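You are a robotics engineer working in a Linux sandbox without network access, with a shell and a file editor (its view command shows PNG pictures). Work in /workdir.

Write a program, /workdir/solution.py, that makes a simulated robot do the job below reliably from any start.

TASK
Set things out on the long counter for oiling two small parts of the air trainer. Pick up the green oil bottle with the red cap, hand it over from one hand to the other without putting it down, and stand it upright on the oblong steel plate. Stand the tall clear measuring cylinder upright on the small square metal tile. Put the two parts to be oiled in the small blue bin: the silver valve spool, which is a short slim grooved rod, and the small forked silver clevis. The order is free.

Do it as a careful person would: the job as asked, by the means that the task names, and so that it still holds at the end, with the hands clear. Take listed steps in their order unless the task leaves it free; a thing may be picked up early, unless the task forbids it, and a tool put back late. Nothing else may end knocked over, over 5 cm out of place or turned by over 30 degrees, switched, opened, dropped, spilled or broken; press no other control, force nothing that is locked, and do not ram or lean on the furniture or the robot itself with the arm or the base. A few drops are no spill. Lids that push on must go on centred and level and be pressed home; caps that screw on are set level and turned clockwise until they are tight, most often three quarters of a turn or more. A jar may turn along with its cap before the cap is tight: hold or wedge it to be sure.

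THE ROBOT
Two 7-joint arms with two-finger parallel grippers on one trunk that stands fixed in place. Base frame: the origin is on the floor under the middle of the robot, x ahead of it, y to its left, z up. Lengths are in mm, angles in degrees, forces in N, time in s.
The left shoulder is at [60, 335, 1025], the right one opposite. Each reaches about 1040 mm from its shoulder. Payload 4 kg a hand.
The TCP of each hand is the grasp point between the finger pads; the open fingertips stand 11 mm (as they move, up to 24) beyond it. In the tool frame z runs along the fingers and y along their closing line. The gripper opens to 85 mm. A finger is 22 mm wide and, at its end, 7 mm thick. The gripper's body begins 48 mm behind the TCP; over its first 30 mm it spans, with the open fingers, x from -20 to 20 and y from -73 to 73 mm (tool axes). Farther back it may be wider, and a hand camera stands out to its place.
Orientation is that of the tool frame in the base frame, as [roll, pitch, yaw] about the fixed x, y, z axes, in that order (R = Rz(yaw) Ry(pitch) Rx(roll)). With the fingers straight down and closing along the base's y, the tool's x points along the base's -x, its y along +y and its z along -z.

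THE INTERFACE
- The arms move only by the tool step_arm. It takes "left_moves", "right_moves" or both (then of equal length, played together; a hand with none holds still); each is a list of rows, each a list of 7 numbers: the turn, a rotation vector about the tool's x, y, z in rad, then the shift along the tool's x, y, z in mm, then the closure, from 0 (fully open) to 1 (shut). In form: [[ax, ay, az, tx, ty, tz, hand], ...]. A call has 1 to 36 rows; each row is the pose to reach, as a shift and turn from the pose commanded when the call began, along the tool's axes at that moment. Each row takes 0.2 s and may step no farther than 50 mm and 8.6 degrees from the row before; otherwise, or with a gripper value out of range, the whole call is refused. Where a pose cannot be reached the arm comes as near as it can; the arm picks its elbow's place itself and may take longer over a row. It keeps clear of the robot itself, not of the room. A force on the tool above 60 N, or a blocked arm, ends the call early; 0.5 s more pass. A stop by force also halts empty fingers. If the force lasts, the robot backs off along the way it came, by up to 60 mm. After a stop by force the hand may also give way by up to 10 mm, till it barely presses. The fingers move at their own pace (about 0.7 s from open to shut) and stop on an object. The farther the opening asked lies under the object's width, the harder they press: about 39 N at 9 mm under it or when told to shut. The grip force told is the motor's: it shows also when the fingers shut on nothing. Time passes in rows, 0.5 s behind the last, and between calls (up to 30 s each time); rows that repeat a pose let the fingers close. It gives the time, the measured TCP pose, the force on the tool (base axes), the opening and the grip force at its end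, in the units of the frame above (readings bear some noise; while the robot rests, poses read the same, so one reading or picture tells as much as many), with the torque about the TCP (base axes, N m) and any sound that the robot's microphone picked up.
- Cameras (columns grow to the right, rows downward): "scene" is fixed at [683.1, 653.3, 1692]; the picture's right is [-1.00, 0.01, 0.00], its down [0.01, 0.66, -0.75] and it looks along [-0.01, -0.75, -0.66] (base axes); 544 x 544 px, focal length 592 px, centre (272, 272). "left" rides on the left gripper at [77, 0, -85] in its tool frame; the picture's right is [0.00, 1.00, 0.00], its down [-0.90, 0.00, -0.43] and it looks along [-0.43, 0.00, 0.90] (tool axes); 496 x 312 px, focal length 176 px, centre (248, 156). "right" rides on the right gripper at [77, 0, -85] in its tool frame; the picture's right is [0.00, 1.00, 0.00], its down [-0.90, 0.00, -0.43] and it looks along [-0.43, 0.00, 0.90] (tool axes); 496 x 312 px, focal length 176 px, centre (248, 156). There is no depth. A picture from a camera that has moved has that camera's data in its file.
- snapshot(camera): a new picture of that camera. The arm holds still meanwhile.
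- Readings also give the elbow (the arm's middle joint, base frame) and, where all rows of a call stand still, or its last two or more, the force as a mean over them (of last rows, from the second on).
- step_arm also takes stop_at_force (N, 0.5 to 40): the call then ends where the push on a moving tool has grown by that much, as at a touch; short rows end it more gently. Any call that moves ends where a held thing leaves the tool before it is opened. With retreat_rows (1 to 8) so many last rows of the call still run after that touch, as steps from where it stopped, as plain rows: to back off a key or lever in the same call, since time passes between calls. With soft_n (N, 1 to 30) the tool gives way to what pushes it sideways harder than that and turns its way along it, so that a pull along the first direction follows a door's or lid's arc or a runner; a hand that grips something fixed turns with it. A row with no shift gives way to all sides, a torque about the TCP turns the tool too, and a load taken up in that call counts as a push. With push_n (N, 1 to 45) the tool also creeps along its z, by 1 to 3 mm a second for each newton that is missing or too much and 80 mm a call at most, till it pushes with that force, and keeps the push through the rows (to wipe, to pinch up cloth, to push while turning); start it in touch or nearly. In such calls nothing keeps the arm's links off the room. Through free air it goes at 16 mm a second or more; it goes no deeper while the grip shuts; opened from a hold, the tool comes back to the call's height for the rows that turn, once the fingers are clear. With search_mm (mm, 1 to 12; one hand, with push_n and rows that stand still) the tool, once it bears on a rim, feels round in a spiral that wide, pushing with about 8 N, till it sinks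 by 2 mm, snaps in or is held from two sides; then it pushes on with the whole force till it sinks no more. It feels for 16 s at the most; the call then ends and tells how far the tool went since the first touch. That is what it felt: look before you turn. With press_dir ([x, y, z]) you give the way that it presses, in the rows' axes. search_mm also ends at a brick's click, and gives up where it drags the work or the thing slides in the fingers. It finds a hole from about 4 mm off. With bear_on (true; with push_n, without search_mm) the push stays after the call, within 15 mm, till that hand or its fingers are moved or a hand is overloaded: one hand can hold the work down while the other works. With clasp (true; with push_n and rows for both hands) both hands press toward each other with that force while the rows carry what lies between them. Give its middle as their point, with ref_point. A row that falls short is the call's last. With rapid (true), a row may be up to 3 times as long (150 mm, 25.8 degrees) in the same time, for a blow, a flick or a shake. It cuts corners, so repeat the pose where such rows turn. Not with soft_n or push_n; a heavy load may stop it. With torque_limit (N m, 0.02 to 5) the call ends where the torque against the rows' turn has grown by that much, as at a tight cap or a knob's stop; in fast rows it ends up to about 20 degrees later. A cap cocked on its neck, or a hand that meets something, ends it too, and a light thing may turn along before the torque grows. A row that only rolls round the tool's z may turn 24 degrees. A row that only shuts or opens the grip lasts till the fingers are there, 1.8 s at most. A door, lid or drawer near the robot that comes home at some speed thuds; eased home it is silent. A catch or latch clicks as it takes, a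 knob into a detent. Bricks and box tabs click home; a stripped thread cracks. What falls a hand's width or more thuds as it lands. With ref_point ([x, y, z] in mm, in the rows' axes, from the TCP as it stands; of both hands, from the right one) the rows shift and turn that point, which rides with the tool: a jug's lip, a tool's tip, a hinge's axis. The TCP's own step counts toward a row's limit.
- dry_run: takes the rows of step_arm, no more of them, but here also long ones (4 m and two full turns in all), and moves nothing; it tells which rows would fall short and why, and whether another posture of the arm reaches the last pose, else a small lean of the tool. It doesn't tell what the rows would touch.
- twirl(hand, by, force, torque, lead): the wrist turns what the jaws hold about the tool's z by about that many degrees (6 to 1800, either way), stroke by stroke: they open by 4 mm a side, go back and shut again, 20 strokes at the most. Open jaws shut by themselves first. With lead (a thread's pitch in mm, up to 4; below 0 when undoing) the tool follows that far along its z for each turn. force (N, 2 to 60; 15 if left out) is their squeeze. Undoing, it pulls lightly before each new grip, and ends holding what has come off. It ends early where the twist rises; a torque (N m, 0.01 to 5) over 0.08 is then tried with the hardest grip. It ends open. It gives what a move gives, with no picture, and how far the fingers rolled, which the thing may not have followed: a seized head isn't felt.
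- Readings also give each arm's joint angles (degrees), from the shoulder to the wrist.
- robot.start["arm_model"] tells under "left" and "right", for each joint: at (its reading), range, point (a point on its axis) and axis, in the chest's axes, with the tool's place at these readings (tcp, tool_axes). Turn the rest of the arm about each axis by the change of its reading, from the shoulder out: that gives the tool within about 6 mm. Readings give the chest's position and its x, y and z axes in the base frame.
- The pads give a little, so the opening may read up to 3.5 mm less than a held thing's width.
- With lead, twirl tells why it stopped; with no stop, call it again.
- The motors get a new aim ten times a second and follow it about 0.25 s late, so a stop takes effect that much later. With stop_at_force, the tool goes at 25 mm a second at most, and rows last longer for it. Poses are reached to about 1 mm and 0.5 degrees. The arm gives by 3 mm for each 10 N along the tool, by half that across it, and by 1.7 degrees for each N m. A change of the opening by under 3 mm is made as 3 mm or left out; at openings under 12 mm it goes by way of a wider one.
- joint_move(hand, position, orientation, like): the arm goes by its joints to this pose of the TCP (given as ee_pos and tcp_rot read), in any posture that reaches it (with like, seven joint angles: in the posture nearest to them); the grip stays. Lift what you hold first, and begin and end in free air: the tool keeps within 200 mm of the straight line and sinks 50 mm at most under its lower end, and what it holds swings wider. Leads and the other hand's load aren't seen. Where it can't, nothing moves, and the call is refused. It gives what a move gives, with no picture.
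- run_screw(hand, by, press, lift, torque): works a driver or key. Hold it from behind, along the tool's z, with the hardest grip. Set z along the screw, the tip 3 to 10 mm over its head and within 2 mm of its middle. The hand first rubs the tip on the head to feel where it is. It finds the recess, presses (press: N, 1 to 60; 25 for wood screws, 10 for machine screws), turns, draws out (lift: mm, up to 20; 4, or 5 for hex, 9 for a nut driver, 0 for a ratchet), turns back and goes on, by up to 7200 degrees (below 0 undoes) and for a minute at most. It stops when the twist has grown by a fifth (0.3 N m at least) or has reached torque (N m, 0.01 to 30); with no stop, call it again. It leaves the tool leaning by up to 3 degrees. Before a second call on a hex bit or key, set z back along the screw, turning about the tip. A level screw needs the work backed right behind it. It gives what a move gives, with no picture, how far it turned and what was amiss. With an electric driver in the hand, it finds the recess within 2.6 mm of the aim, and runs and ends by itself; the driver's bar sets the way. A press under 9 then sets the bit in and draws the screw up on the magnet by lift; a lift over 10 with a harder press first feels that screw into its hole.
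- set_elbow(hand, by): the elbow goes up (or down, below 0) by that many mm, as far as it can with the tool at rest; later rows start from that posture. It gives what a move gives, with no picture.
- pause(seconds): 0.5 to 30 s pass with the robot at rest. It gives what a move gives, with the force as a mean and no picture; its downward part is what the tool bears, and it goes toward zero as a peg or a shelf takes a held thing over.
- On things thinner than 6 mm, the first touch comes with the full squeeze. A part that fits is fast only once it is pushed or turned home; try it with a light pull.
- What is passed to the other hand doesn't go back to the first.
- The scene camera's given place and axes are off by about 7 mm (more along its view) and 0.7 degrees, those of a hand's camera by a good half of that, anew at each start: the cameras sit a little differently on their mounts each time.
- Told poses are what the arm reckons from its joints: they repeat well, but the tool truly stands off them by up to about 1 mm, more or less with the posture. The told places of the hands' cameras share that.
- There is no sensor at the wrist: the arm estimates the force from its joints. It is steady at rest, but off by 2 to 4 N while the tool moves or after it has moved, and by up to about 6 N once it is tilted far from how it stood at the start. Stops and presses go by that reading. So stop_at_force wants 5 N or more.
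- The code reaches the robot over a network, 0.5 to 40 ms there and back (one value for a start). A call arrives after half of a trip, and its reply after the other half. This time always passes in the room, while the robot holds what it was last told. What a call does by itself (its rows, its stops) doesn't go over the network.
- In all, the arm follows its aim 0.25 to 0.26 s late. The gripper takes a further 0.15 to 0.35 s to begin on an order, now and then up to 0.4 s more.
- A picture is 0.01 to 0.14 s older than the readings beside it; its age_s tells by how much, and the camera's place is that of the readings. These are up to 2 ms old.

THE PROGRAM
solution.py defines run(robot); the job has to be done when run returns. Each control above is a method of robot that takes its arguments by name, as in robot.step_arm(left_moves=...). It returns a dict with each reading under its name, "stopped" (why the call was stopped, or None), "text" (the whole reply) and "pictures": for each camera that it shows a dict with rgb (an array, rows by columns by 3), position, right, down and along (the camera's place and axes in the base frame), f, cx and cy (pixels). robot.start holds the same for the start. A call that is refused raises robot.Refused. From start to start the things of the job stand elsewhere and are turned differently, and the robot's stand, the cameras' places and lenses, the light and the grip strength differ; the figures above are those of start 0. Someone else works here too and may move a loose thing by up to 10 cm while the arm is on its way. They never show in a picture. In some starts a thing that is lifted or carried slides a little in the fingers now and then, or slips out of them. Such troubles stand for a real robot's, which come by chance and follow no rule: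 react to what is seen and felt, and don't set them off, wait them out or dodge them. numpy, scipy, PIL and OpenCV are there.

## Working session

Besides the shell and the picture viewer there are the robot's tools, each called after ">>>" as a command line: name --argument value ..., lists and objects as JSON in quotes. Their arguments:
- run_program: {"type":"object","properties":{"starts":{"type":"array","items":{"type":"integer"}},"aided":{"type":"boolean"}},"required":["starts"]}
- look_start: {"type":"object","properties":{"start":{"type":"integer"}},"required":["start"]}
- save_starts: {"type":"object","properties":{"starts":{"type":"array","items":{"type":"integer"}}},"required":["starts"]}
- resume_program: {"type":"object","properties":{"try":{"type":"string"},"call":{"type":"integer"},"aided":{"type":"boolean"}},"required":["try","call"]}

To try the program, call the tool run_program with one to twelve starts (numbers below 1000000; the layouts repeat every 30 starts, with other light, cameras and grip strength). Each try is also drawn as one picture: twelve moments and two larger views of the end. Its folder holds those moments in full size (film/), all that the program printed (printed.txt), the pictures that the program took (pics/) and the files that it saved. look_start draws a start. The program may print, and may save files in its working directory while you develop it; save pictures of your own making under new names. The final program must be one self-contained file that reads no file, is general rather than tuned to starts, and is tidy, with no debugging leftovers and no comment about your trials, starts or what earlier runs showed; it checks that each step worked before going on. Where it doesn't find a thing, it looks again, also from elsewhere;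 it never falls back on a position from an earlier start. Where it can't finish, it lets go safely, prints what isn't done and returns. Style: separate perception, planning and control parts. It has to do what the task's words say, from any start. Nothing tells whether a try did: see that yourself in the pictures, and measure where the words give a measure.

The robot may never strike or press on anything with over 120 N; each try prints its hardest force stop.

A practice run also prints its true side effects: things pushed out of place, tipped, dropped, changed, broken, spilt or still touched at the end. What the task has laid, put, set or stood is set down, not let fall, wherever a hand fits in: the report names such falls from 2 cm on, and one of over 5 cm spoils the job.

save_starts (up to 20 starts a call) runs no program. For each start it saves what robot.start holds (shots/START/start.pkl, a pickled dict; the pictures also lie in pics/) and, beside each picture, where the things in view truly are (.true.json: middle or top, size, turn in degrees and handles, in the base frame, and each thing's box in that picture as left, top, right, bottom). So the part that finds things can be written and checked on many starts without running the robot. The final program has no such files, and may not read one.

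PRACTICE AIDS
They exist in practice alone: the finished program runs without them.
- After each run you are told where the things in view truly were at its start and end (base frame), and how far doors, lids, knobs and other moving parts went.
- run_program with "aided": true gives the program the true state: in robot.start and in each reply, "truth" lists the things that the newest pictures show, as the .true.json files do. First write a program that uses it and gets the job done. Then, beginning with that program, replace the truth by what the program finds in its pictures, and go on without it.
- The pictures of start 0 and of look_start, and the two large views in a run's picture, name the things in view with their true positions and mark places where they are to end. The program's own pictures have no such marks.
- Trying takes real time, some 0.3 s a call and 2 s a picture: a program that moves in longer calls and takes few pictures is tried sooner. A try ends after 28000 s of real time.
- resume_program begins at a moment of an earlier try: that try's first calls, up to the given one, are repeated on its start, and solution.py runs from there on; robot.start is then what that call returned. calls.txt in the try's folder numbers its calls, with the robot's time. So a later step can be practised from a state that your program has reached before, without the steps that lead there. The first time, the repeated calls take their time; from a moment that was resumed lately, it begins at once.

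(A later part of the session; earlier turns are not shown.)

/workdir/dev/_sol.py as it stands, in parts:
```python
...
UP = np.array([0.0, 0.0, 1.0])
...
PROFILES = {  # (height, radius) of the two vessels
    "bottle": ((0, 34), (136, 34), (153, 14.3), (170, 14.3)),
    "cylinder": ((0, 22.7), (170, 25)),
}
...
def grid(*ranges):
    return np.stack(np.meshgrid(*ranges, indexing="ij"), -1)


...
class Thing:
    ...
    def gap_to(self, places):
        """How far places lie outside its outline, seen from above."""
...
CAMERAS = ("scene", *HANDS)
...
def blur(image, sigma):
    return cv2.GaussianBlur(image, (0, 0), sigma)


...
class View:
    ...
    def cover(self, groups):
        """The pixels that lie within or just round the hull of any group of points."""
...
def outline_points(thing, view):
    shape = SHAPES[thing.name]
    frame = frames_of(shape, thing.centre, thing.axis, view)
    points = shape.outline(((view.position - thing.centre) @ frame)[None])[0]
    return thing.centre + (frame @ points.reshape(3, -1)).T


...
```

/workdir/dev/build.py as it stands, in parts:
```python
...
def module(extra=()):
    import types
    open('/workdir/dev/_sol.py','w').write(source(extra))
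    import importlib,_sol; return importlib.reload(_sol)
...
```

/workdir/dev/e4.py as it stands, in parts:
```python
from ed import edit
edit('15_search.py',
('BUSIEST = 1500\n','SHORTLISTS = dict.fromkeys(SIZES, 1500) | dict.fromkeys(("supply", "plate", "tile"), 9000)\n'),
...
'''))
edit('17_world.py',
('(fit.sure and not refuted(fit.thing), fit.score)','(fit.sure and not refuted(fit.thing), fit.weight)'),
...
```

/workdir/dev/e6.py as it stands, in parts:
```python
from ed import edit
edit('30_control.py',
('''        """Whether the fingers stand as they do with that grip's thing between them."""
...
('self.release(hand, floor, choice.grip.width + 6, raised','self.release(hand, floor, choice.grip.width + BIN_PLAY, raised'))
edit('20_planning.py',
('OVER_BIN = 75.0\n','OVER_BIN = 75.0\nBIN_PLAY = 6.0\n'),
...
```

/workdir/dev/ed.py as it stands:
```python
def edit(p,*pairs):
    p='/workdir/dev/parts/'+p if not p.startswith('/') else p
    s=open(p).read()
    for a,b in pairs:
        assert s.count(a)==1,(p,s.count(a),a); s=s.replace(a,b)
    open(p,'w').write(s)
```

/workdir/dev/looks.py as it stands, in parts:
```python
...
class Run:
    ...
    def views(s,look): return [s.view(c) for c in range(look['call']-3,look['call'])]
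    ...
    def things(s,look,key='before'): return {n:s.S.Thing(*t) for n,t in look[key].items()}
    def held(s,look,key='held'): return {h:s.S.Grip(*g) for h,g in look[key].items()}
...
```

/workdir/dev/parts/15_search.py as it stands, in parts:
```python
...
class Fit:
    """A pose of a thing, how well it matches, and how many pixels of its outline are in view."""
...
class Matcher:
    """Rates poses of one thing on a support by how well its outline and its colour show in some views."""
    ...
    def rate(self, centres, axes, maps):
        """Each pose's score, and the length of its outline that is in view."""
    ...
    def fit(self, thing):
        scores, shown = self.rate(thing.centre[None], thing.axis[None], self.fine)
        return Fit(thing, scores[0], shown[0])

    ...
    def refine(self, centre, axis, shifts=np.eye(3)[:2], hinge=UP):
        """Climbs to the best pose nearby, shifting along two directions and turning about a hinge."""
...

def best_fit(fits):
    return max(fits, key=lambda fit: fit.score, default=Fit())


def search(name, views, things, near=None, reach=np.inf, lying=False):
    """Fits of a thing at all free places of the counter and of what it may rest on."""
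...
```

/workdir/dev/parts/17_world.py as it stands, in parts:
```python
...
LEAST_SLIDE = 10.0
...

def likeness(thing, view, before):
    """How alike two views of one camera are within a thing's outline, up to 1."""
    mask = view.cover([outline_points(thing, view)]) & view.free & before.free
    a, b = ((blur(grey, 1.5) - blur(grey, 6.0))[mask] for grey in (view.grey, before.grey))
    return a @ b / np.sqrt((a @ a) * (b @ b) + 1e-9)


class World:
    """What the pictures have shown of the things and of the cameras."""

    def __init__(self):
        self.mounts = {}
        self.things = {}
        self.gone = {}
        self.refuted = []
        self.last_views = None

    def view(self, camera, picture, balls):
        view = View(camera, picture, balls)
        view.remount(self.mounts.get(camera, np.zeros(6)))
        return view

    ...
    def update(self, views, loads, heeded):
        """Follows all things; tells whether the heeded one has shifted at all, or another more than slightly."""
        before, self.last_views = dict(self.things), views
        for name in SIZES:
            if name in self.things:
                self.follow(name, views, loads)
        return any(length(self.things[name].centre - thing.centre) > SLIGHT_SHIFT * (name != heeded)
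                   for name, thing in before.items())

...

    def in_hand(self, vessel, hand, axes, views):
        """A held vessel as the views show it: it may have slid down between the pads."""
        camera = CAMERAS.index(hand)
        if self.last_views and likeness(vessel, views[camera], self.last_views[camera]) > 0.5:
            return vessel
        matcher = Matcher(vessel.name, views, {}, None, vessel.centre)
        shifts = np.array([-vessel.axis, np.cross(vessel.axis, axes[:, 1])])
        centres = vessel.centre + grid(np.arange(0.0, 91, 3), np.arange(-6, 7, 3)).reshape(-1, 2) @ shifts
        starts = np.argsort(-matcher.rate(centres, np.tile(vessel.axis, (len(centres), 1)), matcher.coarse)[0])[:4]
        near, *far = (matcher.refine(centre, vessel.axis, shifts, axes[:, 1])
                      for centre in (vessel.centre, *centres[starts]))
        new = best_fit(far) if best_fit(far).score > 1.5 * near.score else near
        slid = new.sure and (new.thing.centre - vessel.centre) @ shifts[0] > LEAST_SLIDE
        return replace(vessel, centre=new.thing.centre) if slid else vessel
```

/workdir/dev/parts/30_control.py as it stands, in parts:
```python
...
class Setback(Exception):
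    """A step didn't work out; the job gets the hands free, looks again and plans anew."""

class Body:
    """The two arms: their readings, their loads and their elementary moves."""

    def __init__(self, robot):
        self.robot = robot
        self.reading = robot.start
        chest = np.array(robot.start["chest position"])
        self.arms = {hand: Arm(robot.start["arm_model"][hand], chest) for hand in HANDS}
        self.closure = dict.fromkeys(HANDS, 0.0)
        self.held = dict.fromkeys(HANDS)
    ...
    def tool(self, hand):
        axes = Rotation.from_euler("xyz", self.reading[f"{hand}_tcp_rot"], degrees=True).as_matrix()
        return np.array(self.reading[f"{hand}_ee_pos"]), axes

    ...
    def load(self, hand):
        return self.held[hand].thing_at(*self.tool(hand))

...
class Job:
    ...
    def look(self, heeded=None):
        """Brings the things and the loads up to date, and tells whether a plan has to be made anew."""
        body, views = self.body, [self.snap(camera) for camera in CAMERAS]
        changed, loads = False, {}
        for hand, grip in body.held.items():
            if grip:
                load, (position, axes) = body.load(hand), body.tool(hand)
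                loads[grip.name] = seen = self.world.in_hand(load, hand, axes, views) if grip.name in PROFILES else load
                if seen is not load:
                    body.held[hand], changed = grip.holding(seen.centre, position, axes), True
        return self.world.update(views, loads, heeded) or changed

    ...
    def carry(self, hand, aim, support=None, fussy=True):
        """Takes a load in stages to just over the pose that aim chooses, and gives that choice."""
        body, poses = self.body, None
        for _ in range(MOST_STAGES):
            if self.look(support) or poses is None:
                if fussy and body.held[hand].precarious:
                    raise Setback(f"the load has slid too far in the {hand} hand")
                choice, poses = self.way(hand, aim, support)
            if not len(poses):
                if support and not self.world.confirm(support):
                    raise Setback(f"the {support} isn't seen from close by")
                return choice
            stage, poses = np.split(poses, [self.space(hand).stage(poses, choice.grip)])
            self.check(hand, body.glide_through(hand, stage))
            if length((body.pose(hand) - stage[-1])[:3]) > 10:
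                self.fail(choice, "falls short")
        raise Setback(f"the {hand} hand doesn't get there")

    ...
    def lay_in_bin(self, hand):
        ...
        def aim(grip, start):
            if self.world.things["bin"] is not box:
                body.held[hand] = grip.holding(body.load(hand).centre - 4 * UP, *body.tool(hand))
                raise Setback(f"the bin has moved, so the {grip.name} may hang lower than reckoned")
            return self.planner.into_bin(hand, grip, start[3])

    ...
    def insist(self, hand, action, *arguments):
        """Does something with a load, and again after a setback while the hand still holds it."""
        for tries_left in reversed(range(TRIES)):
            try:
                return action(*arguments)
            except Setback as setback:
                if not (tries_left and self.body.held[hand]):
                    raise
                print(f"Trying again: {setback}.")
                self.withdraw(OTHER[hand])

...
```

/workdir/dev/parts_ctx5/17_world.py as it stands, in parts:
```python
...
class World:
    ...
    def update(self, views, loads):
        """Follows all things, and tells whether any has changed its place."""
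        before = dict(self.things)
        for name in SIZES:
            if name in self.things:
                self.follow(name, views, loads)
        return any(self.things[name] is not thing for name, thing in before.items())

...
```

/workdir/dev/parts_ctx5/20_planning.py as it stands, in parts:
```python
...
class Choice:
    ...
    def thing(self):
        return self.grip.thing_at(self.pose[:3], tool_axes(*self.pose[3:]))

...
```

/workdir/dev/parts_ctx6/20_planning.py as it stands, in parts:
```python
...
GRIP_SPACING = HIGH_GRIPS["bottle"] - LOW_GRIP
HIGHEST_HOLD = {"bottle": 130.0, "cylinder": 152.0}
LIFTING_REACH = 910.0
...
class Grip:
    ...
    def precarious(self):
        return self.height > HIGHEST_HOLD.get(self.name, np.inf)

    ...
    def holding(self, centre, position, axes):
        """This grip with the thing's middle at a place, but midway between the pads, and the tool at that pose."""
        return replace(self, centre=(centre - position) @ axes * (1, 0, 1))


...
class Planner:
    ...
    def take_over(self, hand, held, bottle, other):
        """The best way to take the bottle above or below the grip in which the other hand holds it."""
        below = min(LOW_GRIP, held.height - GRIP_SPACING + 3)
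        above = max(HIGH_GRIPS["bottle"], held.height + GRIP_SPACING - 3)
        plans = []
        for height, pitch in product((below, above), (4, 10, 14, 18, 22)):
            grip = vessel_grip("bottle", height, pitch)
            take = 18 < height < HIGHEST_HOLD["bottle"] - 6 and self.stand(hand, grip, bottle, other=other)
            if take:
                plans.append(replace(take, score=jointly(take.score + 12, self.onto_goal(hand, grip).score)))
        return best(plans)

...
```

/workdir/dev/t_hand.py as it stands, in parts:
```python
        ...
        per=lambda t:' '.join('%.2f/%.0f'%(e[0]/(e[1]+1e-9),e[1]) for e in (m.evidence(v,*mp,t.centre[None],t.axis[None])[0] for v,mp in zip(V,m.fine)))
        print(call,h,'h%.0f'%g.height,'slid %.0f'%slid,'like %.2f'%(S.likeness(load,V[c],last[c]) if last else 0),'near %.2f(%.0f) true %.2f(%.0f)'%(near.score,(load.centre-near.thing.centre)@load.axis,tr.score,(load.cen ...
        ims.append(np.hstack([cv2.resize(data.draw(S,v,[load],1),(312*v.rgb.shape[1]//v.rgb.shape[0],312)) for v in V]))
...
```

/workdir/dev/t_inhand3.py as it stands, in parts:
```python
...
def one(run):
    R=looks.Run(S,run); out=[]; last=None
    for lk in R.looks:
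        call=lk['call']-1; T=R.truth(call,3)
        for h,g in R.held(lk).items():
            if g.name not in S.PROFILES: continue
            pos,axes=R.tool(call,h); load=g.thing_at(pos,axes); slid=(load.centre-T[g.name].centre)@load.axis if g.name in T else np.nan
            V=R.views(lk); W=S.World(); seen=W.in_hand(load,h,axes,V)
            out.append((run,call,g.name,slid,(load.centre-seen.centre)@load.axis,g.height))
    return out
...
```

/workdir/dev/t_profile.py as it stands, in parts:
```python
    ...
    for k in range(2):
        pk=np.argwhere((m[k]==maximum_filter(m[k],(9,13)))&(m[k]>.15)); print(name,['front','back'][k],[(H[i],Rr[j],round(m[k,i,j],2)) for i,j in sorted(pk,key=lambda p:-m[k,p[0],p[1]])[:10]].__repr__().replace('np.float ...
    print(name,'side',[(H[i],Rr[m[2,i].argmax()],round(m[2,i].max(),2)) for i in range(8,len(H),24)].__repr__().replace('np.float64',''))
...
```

View /workdir/dev/m0.png

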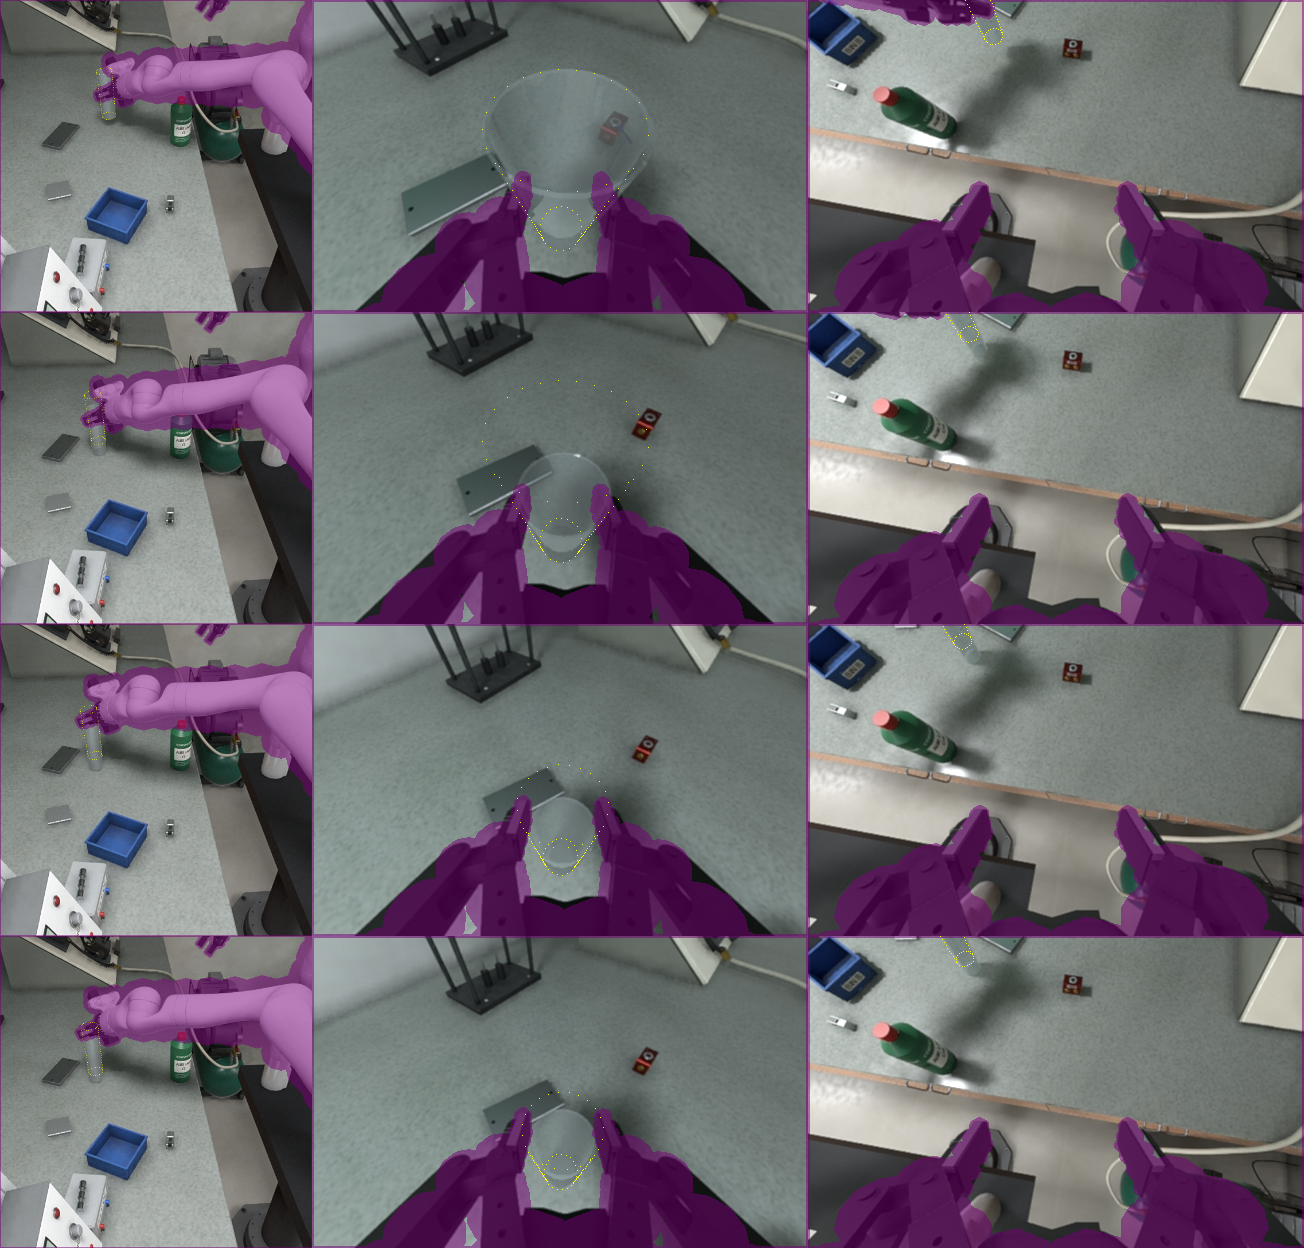

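```bash
cd /workdir/dev; export OMP_NUM_THREADS=1 OPENBLAS_NUM_THREADS=1
python3 - <<'E'
from ed import edit
edit('17_world.py',
('''def likeness(thing, view, before):
    """How alike two views of one camera are within a thing's outline, up to 1."""
    mask = view.cover([outline_points(thing, view)]) & view.free & before.free
    a, b = ((blur(grey, 1.5) - blur(grey, 6.0))[mask] for grey in (view.grey, before.grey))
    return a @ b / np.sqrt((a @ a) * (b @ b) + 1e-9)


''',''),
("        self.last_views = None\n",""),
("        before, self.last_views = dict(self.things), views\n","        before = dict(self.things)\n"),
('''    def in_hand(self, vessel, hand, axes, views):
        """A held vessel as the views show it: it may have slid down between the pads."""
        camera = CAMERAS.index(hand)
        if self.last_views and likeness(vessel, views[camera], self.last_views[camera]) > 0.5:
            return vessel
        matcher = Matcher(vessel.name, views, {}, None, vessel.centre)
        shifts = np.array([-vessel.axis, np.cross(vessel.axis, axes[:, 1])])
        centres = vessel.centre + grid(np.arange(0.0, 91, 3), np.arange(-6, 7, 3)).reshape(-1, 2) @ shifts
        starts = np.argsort(-matcher.rate(centres, np.tile(vessel.axis, (len(centres), 1)), matcher.coarse)[0])[:4]
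        near, *far = (matcher.refine(centre, vessel.axis, shifts, axes[:, 1])
                      for centre in (vessel.centre, *centres[starts]))
        new = best_fit(far) if best_fit(far).score > 1.5 * near.score else near
        slid = new.sure and (new.thing.centre - vessel.centre) @ shifts[0] > LEAST_SLIDE
        return replace(vessel, centre=new.thing.centre) if slid else vessel
''',''),
('''class World:
''','''def seen_in_hand(vessel, closing_line, views):
    """A held vessel as the views show it: it may have slid down between the pads."""
    def slid(fit):
        return fit.sure and (vessel.centre - fit.thing.centre) @ vessel.axis > LEAST_SLIDE

    matcher = Matcher(vessel.name, views, {}, None, vessel.centre)
    shifts = np.array([-vessel.axis, np.cross(vessel.axis, closing_line)])
    centres = vessel.centre + grid(np.arange(0.0, 91, 3), np.arange(-6, 7, 3)).reshape(-1, 2) @ shifts
    starts = np.argsort(-matcher.rate(centres, np.tile(vessel.axis, (len(centres), 1)), matcher.coarse)[0])[:4]
    fits = [matcher.refine(centre, vessel.axis, shifts, closing_line) for centre in (vessel.centre, *centres[starts])]
    near, new = fits[0], max(fits, key=lambda fit: fit.score)
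    if slid(new) and (slid(near) or new.score > 1.5 * near.score):
        return replace(vessel, centre=new.thing.centre)
    return vessel


class World:
'''))
edit('15_search.py',('''def best_fit(fits):
    return max(fits, key=lambda fit: fit.score, default=Fit())


''',''))
edit('20_planning.py',('HIGHEST_HOLD = {"bottle": 130.0, "cylinder": 152.0}','HIGHEST_HOLD = 130.0'),
("return self.height > HIGHEST_HOLD.get(self.name, np.inf)","return self.name in PROFILES and self.height > HIGHEST_HOLD"),
('HIGHEST_HOLD["bottle"] - 6','HIGHEST_HOLD - 6'))
edit('30_control.py',
('''class Body:
''','''class PoorHold(Setback):
    """A load sits so badly in the hand that it has to be put down and taken again."""


class Body:
'''),
("self.world.in_hand(load, hand, axes, views) if","seen_in_hand(load, axes[:, 1], views) if"),
('raise Setback(f"the load has slid too far in the {hand} hand")','raise PoorHold(f"the load has slid too far in the {hand} hand")'),
('''            if self.world.things["bin"] is not box:
                body.held[hand] = grip.holding(body.load(hand).centre - 4 * UP, *body.tool(hand))
                raise Setback(f"the bin has moved, so the {grip.name} may hang lower than reckoned")
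''','''            centre = body.load(hand).centre
            if self.world.things["bin"] is not box and self.world.things["bin"].gap_to(centre) > -10:
                body.held[hand] = grip.holding(centre - LEAST_SLIDE * UP, *body.tool(hand))
                raise PoorHold(f"the bin has moved, so the {grip.name} may hang lower than reckoned")
'''),
("                if not (tries_left and self.body.held[hand]):","                if isinstance(setback, PoorHold) or not (tries_left and self.body.held[hand]):"))
E
grep -n "best_fit\|last_views\|in_hand" parts/*.py; tail -5 parts/17_world.py
sed -i 's/W=S.World(); seen=W.in_hand(load,h,axes,V)/seen=S.seen_in_hand(load,axes[:,1],V)/' t_inhand3.py; python3 t_inhand3.py '016*' '022*' '021*' | sed 's/np.float64//g; s/np.int64//g'
```

```text
parts/17_world.py:20:def seen_in_hand(vessel, closing_line, views):
parts/30_control.py:142:                loads[grip.name] = seen = seen_in_hand(load, axes[:, 1], views) if grip.name in PROFILES else load
            self.forget(name)
        return name in self.things



bottle 486 with truth 486
  slides [('19', 182, 19, 0), ('19', 186, 19, 0), ('19', 190, 19, 0), ('19', 194, 20, 0), ('68', 40, 29, 0), ('68', 44, 28, 28), ('68', 48, 28, 28), ('68', 52, 28, 27), ('68', 56, 29, 28), ('68', 60, 28, 27), ('68', 64, 29, 28), ('68', 68, 28, 28), ('68', 72, 28, 28), ('68', 76, 28, 0), ('68', 80, 28, 28), ('68', 88, 28, 29), ('79', 40, 26, 31), ('79', 44, 14, 0), ('79', 48, 13, 12), ('79', 52, 14, 15), ('79', 56, 14, 16), ('79', 60, 14, 15), ('79', 64, 14, 14), ('79', 68, 14, 14), ('79', 72, 14, 15), ('79', 76, 14, 14), ('79', 80, 14, 14), ('79', 84, 14, 14), ('79', 92, 14, 0), ('79', 99, 14, 0), ('79', 103, 14, 15), ('79', 107, 15, 0), ('79', 111, 15, 15), ('79', 115, 15, 16), ('68', 44, 51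, 51)]
  false []
  unknown []
cylinder 194 with truth 194
  slides [('74', 49, 49, 48), ('74', 53, 46, 51), ('74', 56, 31, 28), ('74', 59, 31, 27), ('74', 62, 31, 28), ('74', 66, 31, 35), ('68', 226, 51, 49)]
  false []
  unknown []
```

```bash
cd /workdir/dev; export OMP_NUM_THREADS=1 OPENBLAS_NUM_THREADS=1
python3 - <<'E'
p='parts/17_world.py'; s=open(p).read().rstrip('\n')+'\n\n\n'; open(p,'w').write(s)
E
tail -c 200 parts/15_search.py | cat -A | tail -4; cat build.py
sed -i "s/,'like %.2f'%(S.likeness(load,V\[c\],last\[c\]) if last else 0)//" t_hand.py; python3 t_hand.py 016_start19 176 196
```

```text
            fits += matcher.search(places, name in PROFILES and not lying)$
    return fits$
$
$
import sys,glob
def source(extra=()):
    fs=sorted(glob.glob('/workdir/dev/parts/[0-8]*.py'))+['/workdir/dev/parts/'+e for e in extra]
    return ''.join(open(f).read() for f in fs).rstrip('\n')+'\n'
def module(extra=()):
    import types
    open('/workdir/dev/_sol.py','w').write(source(extra))
    import importlib,_sol; return importlib.reload(_sol)
if __name__=='__main__':
    open('/workdir/solution.py','w').write(source(sys.argv[1:]))
178 left h35 slid 1 near 0.27(-1) true 0.31(3) [0.17 0.16 0.12 0.1  0.1  0.09 0.08 0.11 0.12 0.12 0.11] | 0.72/75 0.36/157 0.00/0 | 0.73/64 0.46/182 0.73/2
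182 left h19 slid 19 near 0.36(3) true 0.18(18) [0.19 0.19 0.12 0.11 0.14 0.19 0.15 0.16 0.14 0.15 0.17] | 0.21/83 0.97/76 0.00/0 | 0.25/46 0.41/99 0.27/2
186 left h19 slid 19 near 0.27(2) true 0.17(18) [0.11 0.11 0.1  0.12 0.12 0.15 0.13 0.13 0.12 0.11 0.15] | 0.12/104 0.79/83 0.00/0 | 0.29/53 0.34/111 0.00/0
190 left h19 slid 19 near 0.25(3) true 0.19(20) [0.12 0.13 0.09 0.13 0.14 0.15 0.14 0.12 0.11 0.12 0.15] | 0.17/106 0.62/98 -0.00/0 | 0.27/88 0.36/138 0.00/0
194 left h19 slid 20 near 0.21(3) true 0.20(31) [0.13 0.13 0.09 0.12 0.13 0.16 0.14 0.13 0.12 0.13 0.14] | 0.17/123 0.50/103 -0.00/0 | 0.20/74 0.31/252 0.00/0
```

View /workdir/dev/m0.png

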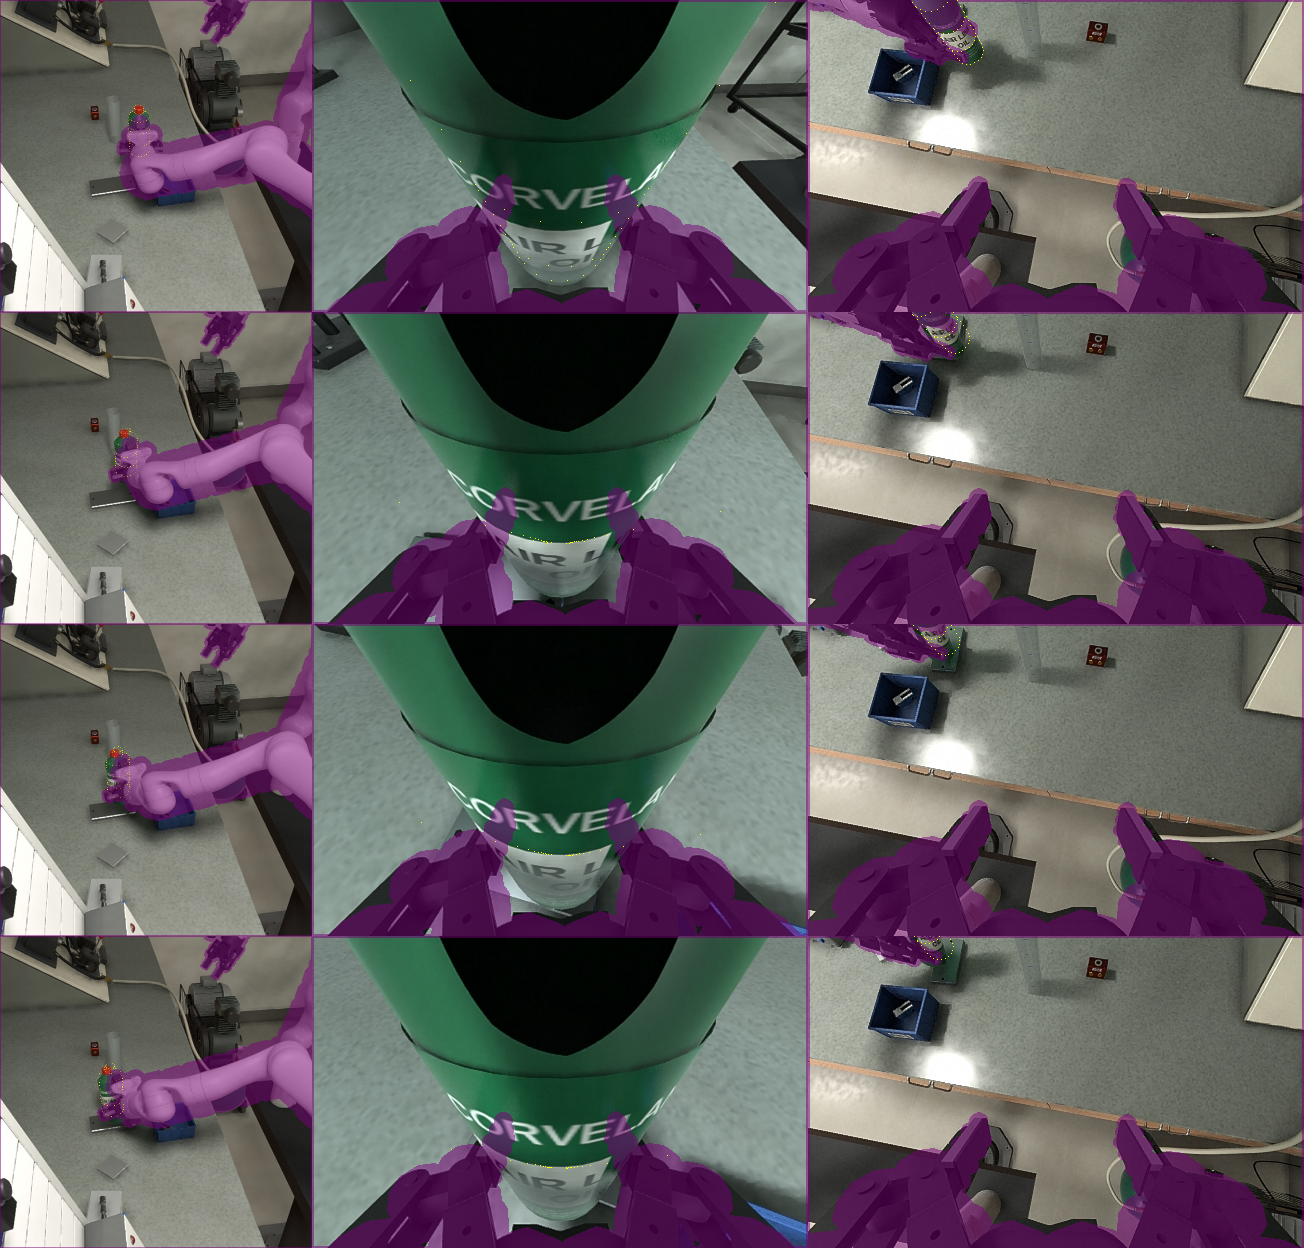

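```bash
cd /workdir/dev; python3 build.py 90_truth.py; python3 -c "import build; build.module()"
```

```text
(no output)
```

>>> run_program --starts '[79,91,92,93,94,95,96,97,98,99]' --aided true

```text
start 79: the program ran to its end; ended at 377 s after 325 calls; force stops 0; side effects: none; picture: runs/023_start79/film.png
truly, at the start (base frame, mm): air tool oil can middle [475.0, -435.0, 985.0], turned -52.0 degrees; steel slide plate middle [739.0, -118.0, 906.0], turned -175.0 degrees; measuring cylinder middle [710.0, -371.0, 985.0], turned -70.0 degrees; polished metal tile middle [750.0, 71.0, 904.0], turned -46.0 degrees; valve spool middle [780.0, 268.0, 983.0], turned -90.0 degrees; bin blue top [554.0, -71.0, 903.0], turned -86.0 degrees; rod clevis middle [582.0, -305.0, 910.0], turned 169.0 degrees; parts bin middle [554.0, -71.0, 925.0], turned -86.0 degrees
truly, at the end (base frame, mm): air tool oil can middle [739.0, -118.0, 997.0], turned 149.0 degrees; steel slide plate middle [739.0, -118.0, 906.0], turned -175.0 degrees; measuring cylinder middle [750.0, 71.0, 994.0], turned -67.0 degrees; polished metal tile middle [750.0, 71.0, 904.0], turned -46.0 degrees; valve spool middle [552.0, -48.0, 911.0], turned -177.0 degrees; bin blue top [554.0, -71.0, 903.0], turned -86.0 degrees; rod clevis middle [560.0, -89.0, 913.0], turned 138.0 degrees; counter reset button middle [703.0, 470.0, 1108.0], slid to -0.0 (shut 0.0, open 5.0); relay box stop button middle [703.0, 525.0, 1108.0], slid to -0.0 (shut 0.0, open 5.0); relay box start button middle [703.0, 580.0, 1108.0], slid to -0.0 (shut 0.0, open 5.0)
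truly, parts that move: counter reset button slides from 0 (shut) to 5 (open) mm: -0 at the start, -0 to -0 on the way, -0 at the end; relay box stop button slides from 0 (shut) to 5 (open) mm: -0 at the start, -0 to -0 on the way, -0 at the end; relay box start button slides from 0 (shut) to 5 (open) mm: -0 at the start, -0 to -0 on the way, -0 at the end; fourth cupboard right door turns from 0 (shut) to 100 (open) degrees: 0 at the start, 0 to 0 on the way, 0 at the end
17 bottle r 15 
130 clevis r 21 
194 cylinder r 35 
257 spool l 5 
calls 326 looks 68 cpu 142

start 91: the program ran to its end; ended at 355 s after 316 calls; force stops 0; side effects: none; picture: runs/023_start91/film.png
truly, at the start (base frame, mm): air tool oil can middle [774.0, -285.0, 985.0], turned -71.0 degrees; steel slide plate middle [883.0, -119.0, 906.0], turned 22.0 degrees; measuring cylinder middle [606.0, 44.0, 985.0], turned 35.0 degrees; polished metal tile middle [856.0, 67.0, 904.0], turned 80.0 degrees; valve spool middle [879.0, 320.0, 983.0], turned -90.0 degrees; bin blue top [719.0, 206.0, 903.0], turned -86.0 degrees; rod clevis middle [607.0, -262.0, 910.0], turned -138.0 degrees
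truly, at the end (base frame, mm): air tool oil can middle [882.0, -118.0, 997.0], turned -142.0 degrees; steel slide plate middle [883.0, -119.0, 906.0], turned 22.0 degrees; measuring cylinder middle [855.0, 68.0, 994.0], turned 34.0 degrees; polished metal tile middle [856.0, 67.0, 904.0], turned 80.0 degrees; valve spool middle [698.0, 205.0, 911.0], turned -86.0 degrees; bin blue top [719.0, 206.0, 903.0], turned -86.0 degrees; rod clevis middle [732.0, 195.0, 913.0], turned -131.0 degrees; counter reset button middle [703.0, 470.0, 1108.0], slid to -0.0 (shut 0.0, open 5.0); relay box stop button middle [703.0, 525.0, 1108.0], slid to -0.0 (shut 0.0, open 5.0); relay box start button middle [703.0, 580.0, 1108.0], slid to -0.0 (shut 0.0, open 5.0)
truly, parts that move: counter reset button slides from 0 (shut) to 5 (open) mm: -0 at the start, -0 to -0 on the way, -0 at the end; relay box stop button slides from 0 (shut) to 5 (open) mm: -0 at the start, -0 to -0 on the way, -0 at the end; relay box start button slides from 0 (shut) to 5 (open) mm: -0 at the start, -0 to -0 on the way, -0 at the end; relay box power switch turns from 0 (shut) to 90 (open) degrees: 0 at the start, 0 to 0 on the way, 0 at the end; fourth cupboard right door turns from 0 (shut) to 100 (open) degrees: 0 at the start, 0 to 0 on the way, 0 at the end; air trainer valve lever turns from -28 (shut) to 28 (open) degrees: -28 at the start, -28 to -28 on the way, -28 at the end
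17 bottle l 8 
114 cylinder r 36 
157 clevis l 16 
  call 176 moved clevis [-51.9  28.2   0. ]
Planning anew: the clevis isn't where it was.
180 clevis l 18 
241 spool l 4 
calls 317 looks 66 cpu 132

start 92: the program ran to its end; ended at 427 s after 348 calls; force stops 0; side effects: none; picture: runs/023_start92/film.png
truly, at the start (base frame, mm): air tool oil can middle [857.0, -612.0, 985.0], turned 74.0 degrees; steel slide plate middle [945.0, -418.0, 906.0], turned 38.0 degrees; measuring cylinder middle [736.0, -249.0, 985.0], turned 36.0 degrees; polished metal tile middle [835.0, -234.0, 904.0], turned 58.0 degrees; valve spool middle [902.0, 270.0, 983.0], turned -90.0 degrees; bin blue top [649.0, 178.0, 903.0], turned 100.0 degrees; rod clevis middle [584.0, -103.0, 910.0], turned -122.0 degrees; parts bin middle [649.0, 178.0, 925.0], turned 100.0 degrees
truly, at the end (base frame, mm): air tool oil can middle [946.0, -418.0, 997.0], turned -30.0 degrees; steel slide plate middle [945.0, -418.0, 906.0], turned 38.0 degrees; measuring cylinder middle [835.0, -235.0, 994.0], turned 21.0 degrees; polished metal tile middle [835.0, -234.0, 904.0], turned 58.0 degrees; valve spool middle [645.0, 180.0, 911.0], turned -126.0 degrees; bin blue top [649.0, 178.0, 903.0], turned 100.0 degrees; rod clevis middle [661.0, 168.0, 913.0], turned -125.0 degrees; counter reset button middle [753.0, 420.0, 1108.0], slid to -0.0 (shut 0.0, open 5.0); relay box stop button middle [753.0, 475.0, 1108.0], slid to -0.0 (shut 0.0, open 5.0)
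truly, parts that move: counter reset button slides from 0 (shut) to 5 (open) mm: -0 at the start, -0 to -0 on the way, -0 at the end; relay box stop button slides from 0 (shut) to 5 (open) mm: -0 at the start, -0 to -0 on the way, -0 at the end; shock absorber rod slides from 0 (shut) to 23 (open) mm: -0 at the start, -0 to -0 on the way, -0 at the end; relay box start button slides from 0 (shut) to 5 (open) mm: -0 at the start, -0 to -0 on the way, -0 at the end; fourth cupboard left door turns from 0 (shut) to 100 (open) degrees: 0 at the start, 0 to 0 on the way, 0 at the end
  find WRONG valve [ 6.4 -3.6  1. ]
17 bottle r 7 aside
  call 36 slid bottle to 114
75 bottle l 7 
178 cylinder r 29 
  call 206 WRONG plate [ 5.4 -6.1  0. ] tilt 0
217 clevis l 21 
285 spool l -1 
calls 349 looks 72 cpu 179

start 93: the program ran to its end; ended at 326 s after 334 calls; force stops 0; side effects: none; picture: runs/023_start93/film.png
truly, at the start (base frame, mm): air tool oil can middle [494.0, -510.0, 985.0], turned 101.0 degrees; steel slide plate middle [736.0, -282.0, 906.0], turned -66.0 degrees; measuring cylinder middle [694.0, -413.0, 985.0], turned 49.0 degrees; polished metal tile middle [871.0, -58.0, 904.0], turned -85.0 degrees; valve spool middle [780.0, 189.0, 983.0], turned -90.0 degrees; bin blue top [592.0, 115.0, 903.0], turned 20.0 degrees; rod clevis middle [543.0, -280.0, 910.0], turned -36.0 degrees; parts bin middle [592.0, 115.0, 925.0], turned 20.0 degrees
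truly, at the end (base frame, mm): air tool oil can middle [735.0, -280.0, 997.0], turned 38.0 degrees; steel slide plate middle [736.0, -282.0, 906.0], turned -66.0 degrees; measuring cylinder middle [872.0, -56.0, 994.0], turned 52.0 degrees; polished metal tile middle [871.0, -58.0, 904.0], turned -85.0 degrees; valve spool middle [586.0, 131.0, 911.0], turned -160.0 degrees; bin blue top [590.0, 114.0, 903.0], turned 20.0 degrees; rod clevis middle [599.0, 100.0, 913.0], turned -25.0 degrees; counter reset button middle [703.0, 470.0, 1108.0], slid to -0.0 (shut 0.0, open 5.0); relay box stop button middle [703.0, 525.0, 1108.0], slid to -0.0 (shut 0.0, open 5.0); relay box start button middle [703.0, 580.0, 1108.0], slid to -0.0 (shut 0.0, open 5.0)
truly, parts that move: counter reset button slides from 0 (shut) to 5 (open) mm: -0 at the start, -0 to -0 on the way, -0 at the end; relay box stop button slides from 0 (shut) to 5 (open) mm: -0 at the start, -0 to -0 on the way, -0 at the end; relay box start button slides from 0 (shut) to 5 (open) mm: -0 at the start, -0 to -0 on the way, -0 at the end; fourth cupboard right door turns from 0 (shut) to 100 (open) degrees: 0 at the start, 0 to 0 on the way, 0 at the end
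17 bottle l 6 
114 cylinder r 34 
173 clevis l 24 
251 spool l -2 
calls 335 looks 70 cpu 102

start 94: the program ran to its end; ended at 330 s after 298 calls; force stops 0; side effects: none; picture: runs/023_start94/film.png
truly, at the start (base frame, mm): air tool oil can middle [563.0, -516.0, 985.0], turned 12.0 degrees; steel slide plate middle [765.0, -349.0, 906.0], turned 122.0 degrees; measuring cylinder middle [508.0, -18.0, 985.0], turned 150.0 degrees; polished metal tile middle [880.0, -7.0, 904.0], turned -112.0 degrees; valve spool middle [860.0, 320.0, 983.0], turned -90.0 degrees; bin blue top [639.0, 173.0, 903.0], turned 126.0 degrees; rod clevis middle [775.0, 77.0, 910.0], turned -100.0 degrees; parts bin middle [639.0, 173.0, 925.0], turned 126.0 degrees
truly, at the end (base frame, mm): air tool oil can middle [764.0, -349.0, 997.0], turned 22.0 degrees; steel slide plate middle [765.0, -349.0, 906.0], turned 122.0 degrees; measuring cylinder middle [881.0, -7.0, 994.0], turned 173.0 degrees; polished metal tile middle [880.0, -7.0, 904.0], turned -112.0 degrees; valve spool middle [636.0, 171.0, 911.0], turned -99.0 degrees; bin blue top [639.0, 173.0, 903.0], turned 126.0 degrees; rod clevis middle [655.0, 169.0, 913.0], turned -99.0 degrees; counter reset button middle [703.0, 470.0, 1108.0], slid to -0.0 (shut 0.0, open 5.0); relay box stop button middle [703.0, 525.0, 1108.0], slid to -0.0 (shut 0.0, open 5.0); relay box start button middle [703.0, 580.0, 1108.0], slid to -0.0 (shut 0.0, open 5.0)
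truly, parts that move: counter reset button slides from 0 (shut) to 5 (open) mm: -0 at the start, -0 to -0 on the way, -0 at the end; relay box stop button slides from 0 (shut) to 5 (open) mm: -0 at the start, -0 to -0 on the way, -0 at the end; relay box start button slides from 0 (shut) to 5 (open) mm: -0 at the start, -0 to -0 on the way, -0 at the end
17 bottle l -3 
109 cylinder l 32 
161 clevis l 20 
231 spool l 1 
calls 299 looks 61 cpu 105

start 95: the program ran to its end; ended at 397 s after 337 calls; force stops 0; side effects: none; picture: runs/023_start95/film.png
truly, at the start (base frame, mm): air tool oil can middle [481.0, -211.0, 985.0], turned 128.0 degrees; steel slide plate middle [821.0, -142.0, 906.0], turned -23.0 degrees; measuring cylinder middle [640.0, -366.0, 985.0], turned 56.0 degrees; polished metal tile middle [832.0, 184.0, 904.0], turned -128.0 degrees; valve spool middle [832.0, 370.0, 983.0], turned -90.0 degrees; bin blue top [620.0, 130.0, 903.0], turned 175.0 degrees; rod clevis middle [463.0, 76.0, 910.0], turned -169.0 degrees; parts bin middle [620.0, 130.0, 925.0], turned 175.0 degrees
truly, at the end (base frame, mm): air tool oil can middle [816.0, -141.0, 997.0], turned 57.0 degrees; steel slide plate middle [821.0, -142.0, 906.0], turned -23.0 degrees; measuring cylinder middle [833.0, 183.0, 994.0], turned 95.0 degrees; polished metal tile middle [832.0, 184.0, 904.0], turned -128.0 degrees; valve spool middle [643.0, 126.0, 911.0], turned -94.0 degrees; bin blue top [620.0, 129.0, 903.0], turned 175.0 degrees; rod clevis middle [605.0, 125.0, 913.0], turned -139.0 degrees; counter reset button middle [703.0, 520.0, 1108.0], slid to -0.0 (shut 0.0, open 5.0); relay box stop button middle [703.0, 575.0, 1108.0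], slid to -0.0 (shut 0.0, open 5.0); relay box start button middle [703.0, 630.0, 1108.0], slid to -0.0 (shut 0.0, open 5.0)
truly, parts that move: counter reset button slides from 0 (shut) to 5 (open) mm: -0 at the start, -0 to -0 on the way, -0 at the end; relay box stop button slides from 0 (shut) to 5 (open) mm: -0 at the start, -0 to -0 on the way, -0 at the end; relay box start button slides from 0 (shut) to 5 (open) mm: -0 at the start, -0 to -0 on the way, -0 at the end
17 bottle l 18 
  call 48 slid bottle to 140
Planning anew: the load has slid too far in the left hand.
60 bottle l 48 
  call 120 slid bottle to 86
143 cylinder l 36 
209 clevis l 19 
275 spool l 1 
calls 338 looks 71 cpu 161

start 96: the program ran to its end; ended at 373 s after 362 calls; force stops 0; side effects: none; picture: runs/023_start96/film.png
truly, at the start (base frame, mm): air tool oil can middle [545.0, -572.0, 985.0], turned -22.0 degrees; steel slide plate middle [701.0, -252.0, 906.0], turned 170.0 degrees; measuring cylinder middle [475.0, -455.0, 985.0], turned 160.0 degrees; polished metal tile middle [867.0, -40.0, 904.0], turned -99.0 degrees; valve spool middle [780.0, 217.0, 983.0], turned -90.0 degrees; bin blue top [499.0, -129.0, 903.0], turned 101.0 degrees; rod clevis middle [468.0, -8.0, 910.0], turned -74.0 degrees; parts bin middle [499.0, -129.0, 925.0], turned 101.0 degrees; power supply box middle [776.0, 217.0, 937.0], turned -98.0 degrees
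truly, at the end (base frame, mm): air tool oil can middle [699.0, -250.0, 997.0], turned 170.0 degrees; steel slide plate middle [701.0, -252.0, 906.0], turned 170.0 degrees; measuring cylinder middle [867.0, -41.0, 994.0], turned -177.0 degrees; polished metal tile middle [867.0, -40.0, 904.0], turned -99.0 degrees; valve spool middle [472.0, -136.0, 911.0], turned -79.0 degrees; bin blue top [499.0, -129.0, 903.0], turned 101.0 degrees; rod clevis middle [512.0, -131.0, 913.0], turned -34.0 degrees; counter reset button middle [703.0, 470.0, 1108.0], slid to -0.0 (shut 0.0, open 5.0); relay box stop button middle [703.0, 525.0, 1108.0], slid to -0.0 (shut 0.0, open 5.0); relay box start button middle [703.0, 580.0, 1108.0], slid to -0.0 (shut 0.0, open 5.0)
truly, parts that move: counter reset button slides from 0 (shut) to 5 (open) mm: -0 at the start, -0 to -0 on the way, -0 at the end; relay box stop button slides from 0 (shut) to 5 (open) mm: -0 at the start, -0 to -0 on the way, -0 at the end; relay box start button slides from 0 (shut) to 5 (open) mm: -0 at the start, -0 to -0 on the way, -0 at the end; fourth cupboard right door turns from 0 (shut) to 100 (open) degrees: 0 at the start, 0 to 0 on the way, 0 at the end
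17 cylinder l 36 
84 bottle r 11 
  call 90 moved valve [-8.4  4.   0. ]
192 clevis r 21 
  call 208 moved clevis [93.9 21.4  0. ]
Planning anew: the clevis isn't where it was.
212 clevis l 23 
283 spool l 0 
calls 363 looks 76 cpu 104

start 97: the program ran to its end; ended at 309 s after 289 calls; force stops 0; side effects: none; picture: runs/023_start97/film.png
truly, at the start (base frame, mm): air tool oil can middle [710.0, -389.0, 985.0], turned 22.0 degrees; steel slide plate middle [699.0, -172.0, 906.0], turned 85.0 degrees; measuring cylinder middle [452.0, -401.0, 985.0], turned 15.0 degrees; polished metal tile middle [599.0, -185.0, 904.0], turned -87.0 degrees; valve spool middle [670.0, 320.0, 983.0], turned -90.0 degrees; bin blue top [476.0, -3.0, 903.0], turned -99.0 degrees; rod clevis middle [563.0, 104.0, 910.0], turned 53.0 degrees; parts bin middle [476.0, -3.0, 925.0], turned -99.0 degrees; valve body middle [670.0, -480.0, 917.0], turned -90.0 degrees; power supply box middle [666.0, 320.0, 937.0], turned -98.0 degrees
truly, at the end (base frame, mm): air tool oil can middle [699.0, -172.0, 997.0], turned 124.0 degrees; steel slide plate middle [699.0, -172.0, 906.0], turned 85.0 degrees; measuring cylinder middle [598.0, -185.0, 994.0], turned 40.0 degrees; polished metal tile middle [599.0, -185.0, 904.0], turned -87.0 degrees; valve spool middle [462.0, 16.0, 911.0], turned -146.0 degrees; bin blue top [476.0, -3.0, 903.0], turned -99.0 degrees; rod clevis middle [483.0, -14.0, 913.0], turned 34.0 degrees; relay box stop button middle [703.0, 525.0, 1108.0], slid to -0.0 (shut 0.0, open 5.0); relay box start button middle [703.0, 580.0, 1108.0], slid to -0.0 (shut 0.0, open 5.0); power supply box middle [666.0, 320.0, 937.0],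 turned -98.0 degrees; valve body middle [670.0, -480.0, 917.0], turned -90.0 degrees
truly, parts that move: counter reset button slides from 0 (shut) to 5 (open) mm: -0 at the start, -0 to -0 on the way, -0 at the end; relay box stop button slides from 0 (shut) to 5 (open) mm: -0 at the start, -0 to -0 on the way, -0 at the end; relay box start button slides from 0 (shut) to 5 (open) mm: -0 at the start, -0 to -0 on the way, -0 at the end; fourth cupboard left door turns from 0 (shut) to 100 (open) degrees: 0 at the start, 0 to 0 on the way, 0 at the end
17 bottle r 17 
106 cylinder l 34 
153 clevis l 12 
219 spool l 3 
calls 290 looks 60 cpu 96

start 98: the program ran to its end; ended at 458 s after 412 calls; force stops 0; side effects: none; picture: runs/023_start98/film.png
truly, at the start (base frame, mm): air tool oil can middle [516.0, -622.0, 985.0], turned 129.0 degrees; steel slide plate middle [829.0, -177.0, 906.0], turned -115.0 degrees; measuring cylinder middle [720.0, -420.0, 985.0], turned 112.0 degrees; polished metal tile middle [685.0, -150.0, 904.0], turned 104.0 degrees; valve spool middle [830.0, 203.0, 983.0], turned -90.0 degrees; bin blue top [536.0, -64.0, 903.0], turned 87.0 degrees; rod clevis middle [758.0, -34.0, 910.0], turned -57.0 degrees; parts bin middle [536.0, -64.0, 925.0], turned 87.0 degrees
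truly, at the end (base frame, mm): air tool oil can middle [831.0, -176.0, 997.0], turned -57.0 degrees; steel slide plate middle [829.0, -177.0, 906.0], turned -115.0 degrees; measuring cylinder middle [685.0, -152.0, 994.0], turned 138.0 degrees; polished metal tile middle [685.0, -150.0, 904.0], turned 104.0 degrees; valve spool middle [529.0, -60.0, 911.0], turned -138.0 degrees; bin blue top [536.0, -64.0, 903.0], turned 87.0 degrees; rod clevis middle [545.0, -79.0, 913.0], turned -139.0 degrees
truly, parts that move: counter reset button slides from 0 (shut) to 5 (open) mm: -0 at the start, -0 to -0 on the way, -0 at the end; fifth cupboard left door turns from 0 (shut) to 100 (open) degrees: 0 at the start, 0 to 0 on the way, 0 at the end; relay box stop button slides from 0 (shut) to 5 (open) mm: -0 at the start, -0 to -0 on the way, -0 at the end; relay box start button slides from 0 (shut) to 5 (open) mm: -0 at the start, -0 to -0 on the way, -0 at the end
  find WRONG valve [ 6. -4.  1.]
17 bottle r -3 
125 clevis r 21 
  call 152 step_arm stopped in row 5 (right hand): the held thing left the tool; the commanded pose is now the
Planning anew: the right hand has no hold of the clevis.
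177 clevis r 15 
239 cylinder r 36 
286 spool l -2 
  call 308 step_arm stopped in row 2 (left hand): the held thing left the tool; the commanded pose is now the 
Planning anew: the left hand has no hold of the spool.
334 spool l -4 
calls 413 looks 77 cpu 121

start 99: the program ran to its end; ended at 313 s after 279 calls; force stops 0; side effects: none; picture: runs/023_start99/film.png
truly, at the start (base frame, mm): air tool oil can middle [633.0, -407.0, 985.0], turned 45.0 degrees; steel slide plate middle [897.0, -154.0, 906.0], turned 149.0 degrees; measuring cylinder middle [503.0, -158.0, 985.0], turned 126.0 degrees; polished metal tile middle [636.0, -3.0, 904.0], turned -132.0 degrees; valve spool middle [707.0, 320.0, 983.0], turned -90.0 degrees; bin blue top [572.0, 153.0, 903.0], turned -96.0 degrees; rod clevis middle [540.0, -27.0, 910.0], turned 20.0 degrees; parts bin middle [572.0, 153.0, 925.0], turned -96.0 degrees
truly, at the end (base frame, mm): air tool oil can middle [896.0, -156.0, 997.0], turned -15.0 degrees; steel slide plate middle [897.0, -154.0, 906.0], turned 149.0 degrees; measuring cylinder middle [634.0, -2.0, 994.0], turned 144.0 degrees; polished metal tile middle [636.0, -3.0, 904.0], turned -132.0 degrees; valve spool middle [569.0, 128.0, 911.0], turned -7.0 degrees; bin blue top [572.0, 153.0, 903.0], turned -96.0 degrees; rod clevis middle [579.0, 166.0, 913.0], turned 38.0 degrees; counter reset button middle [703.0, 470.0, 1108.0], slid to -0.0 (shut 0.0, open 5.0); relay box stop button middle [703.0, 525.0, 1108.0], slid to -0.0 (shut 0.0, open 5.0); relay box start button middle [703.0, 580.0, 1108.0], slid to -0.0 (shut 0.0, open 5.0); parts bin middle [572.0, 153.0, 925.0], turned -96.0 degrees
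truly, parts that move: counter reset button slides from 0 (shut) to 5 (open) mm: -0 at the start, -0 to -0 on the way, -0 at the end; relay box stop button slides from 0 (shut) to 5 (open) mm: -0 at the start, -0 to -0 on the way, -0 at the end; relay box start button slides from 0 (shut) to 5 (open) mm: -0 at the start, -0 to -0 on the way, -0 at the end; fourth cupboard left door turns from 0 (shut) to 100 (open) degrees: 0 at the start, 0 to 0 on the way, 0 at the end
  find WRONG valve [-5.  -5.5  1. ]
17 clevis l 23 
75 cylinder l 36 
118 bottle l 9 
216 spool l 6 
calls 280 looks 57 cpu 104
```

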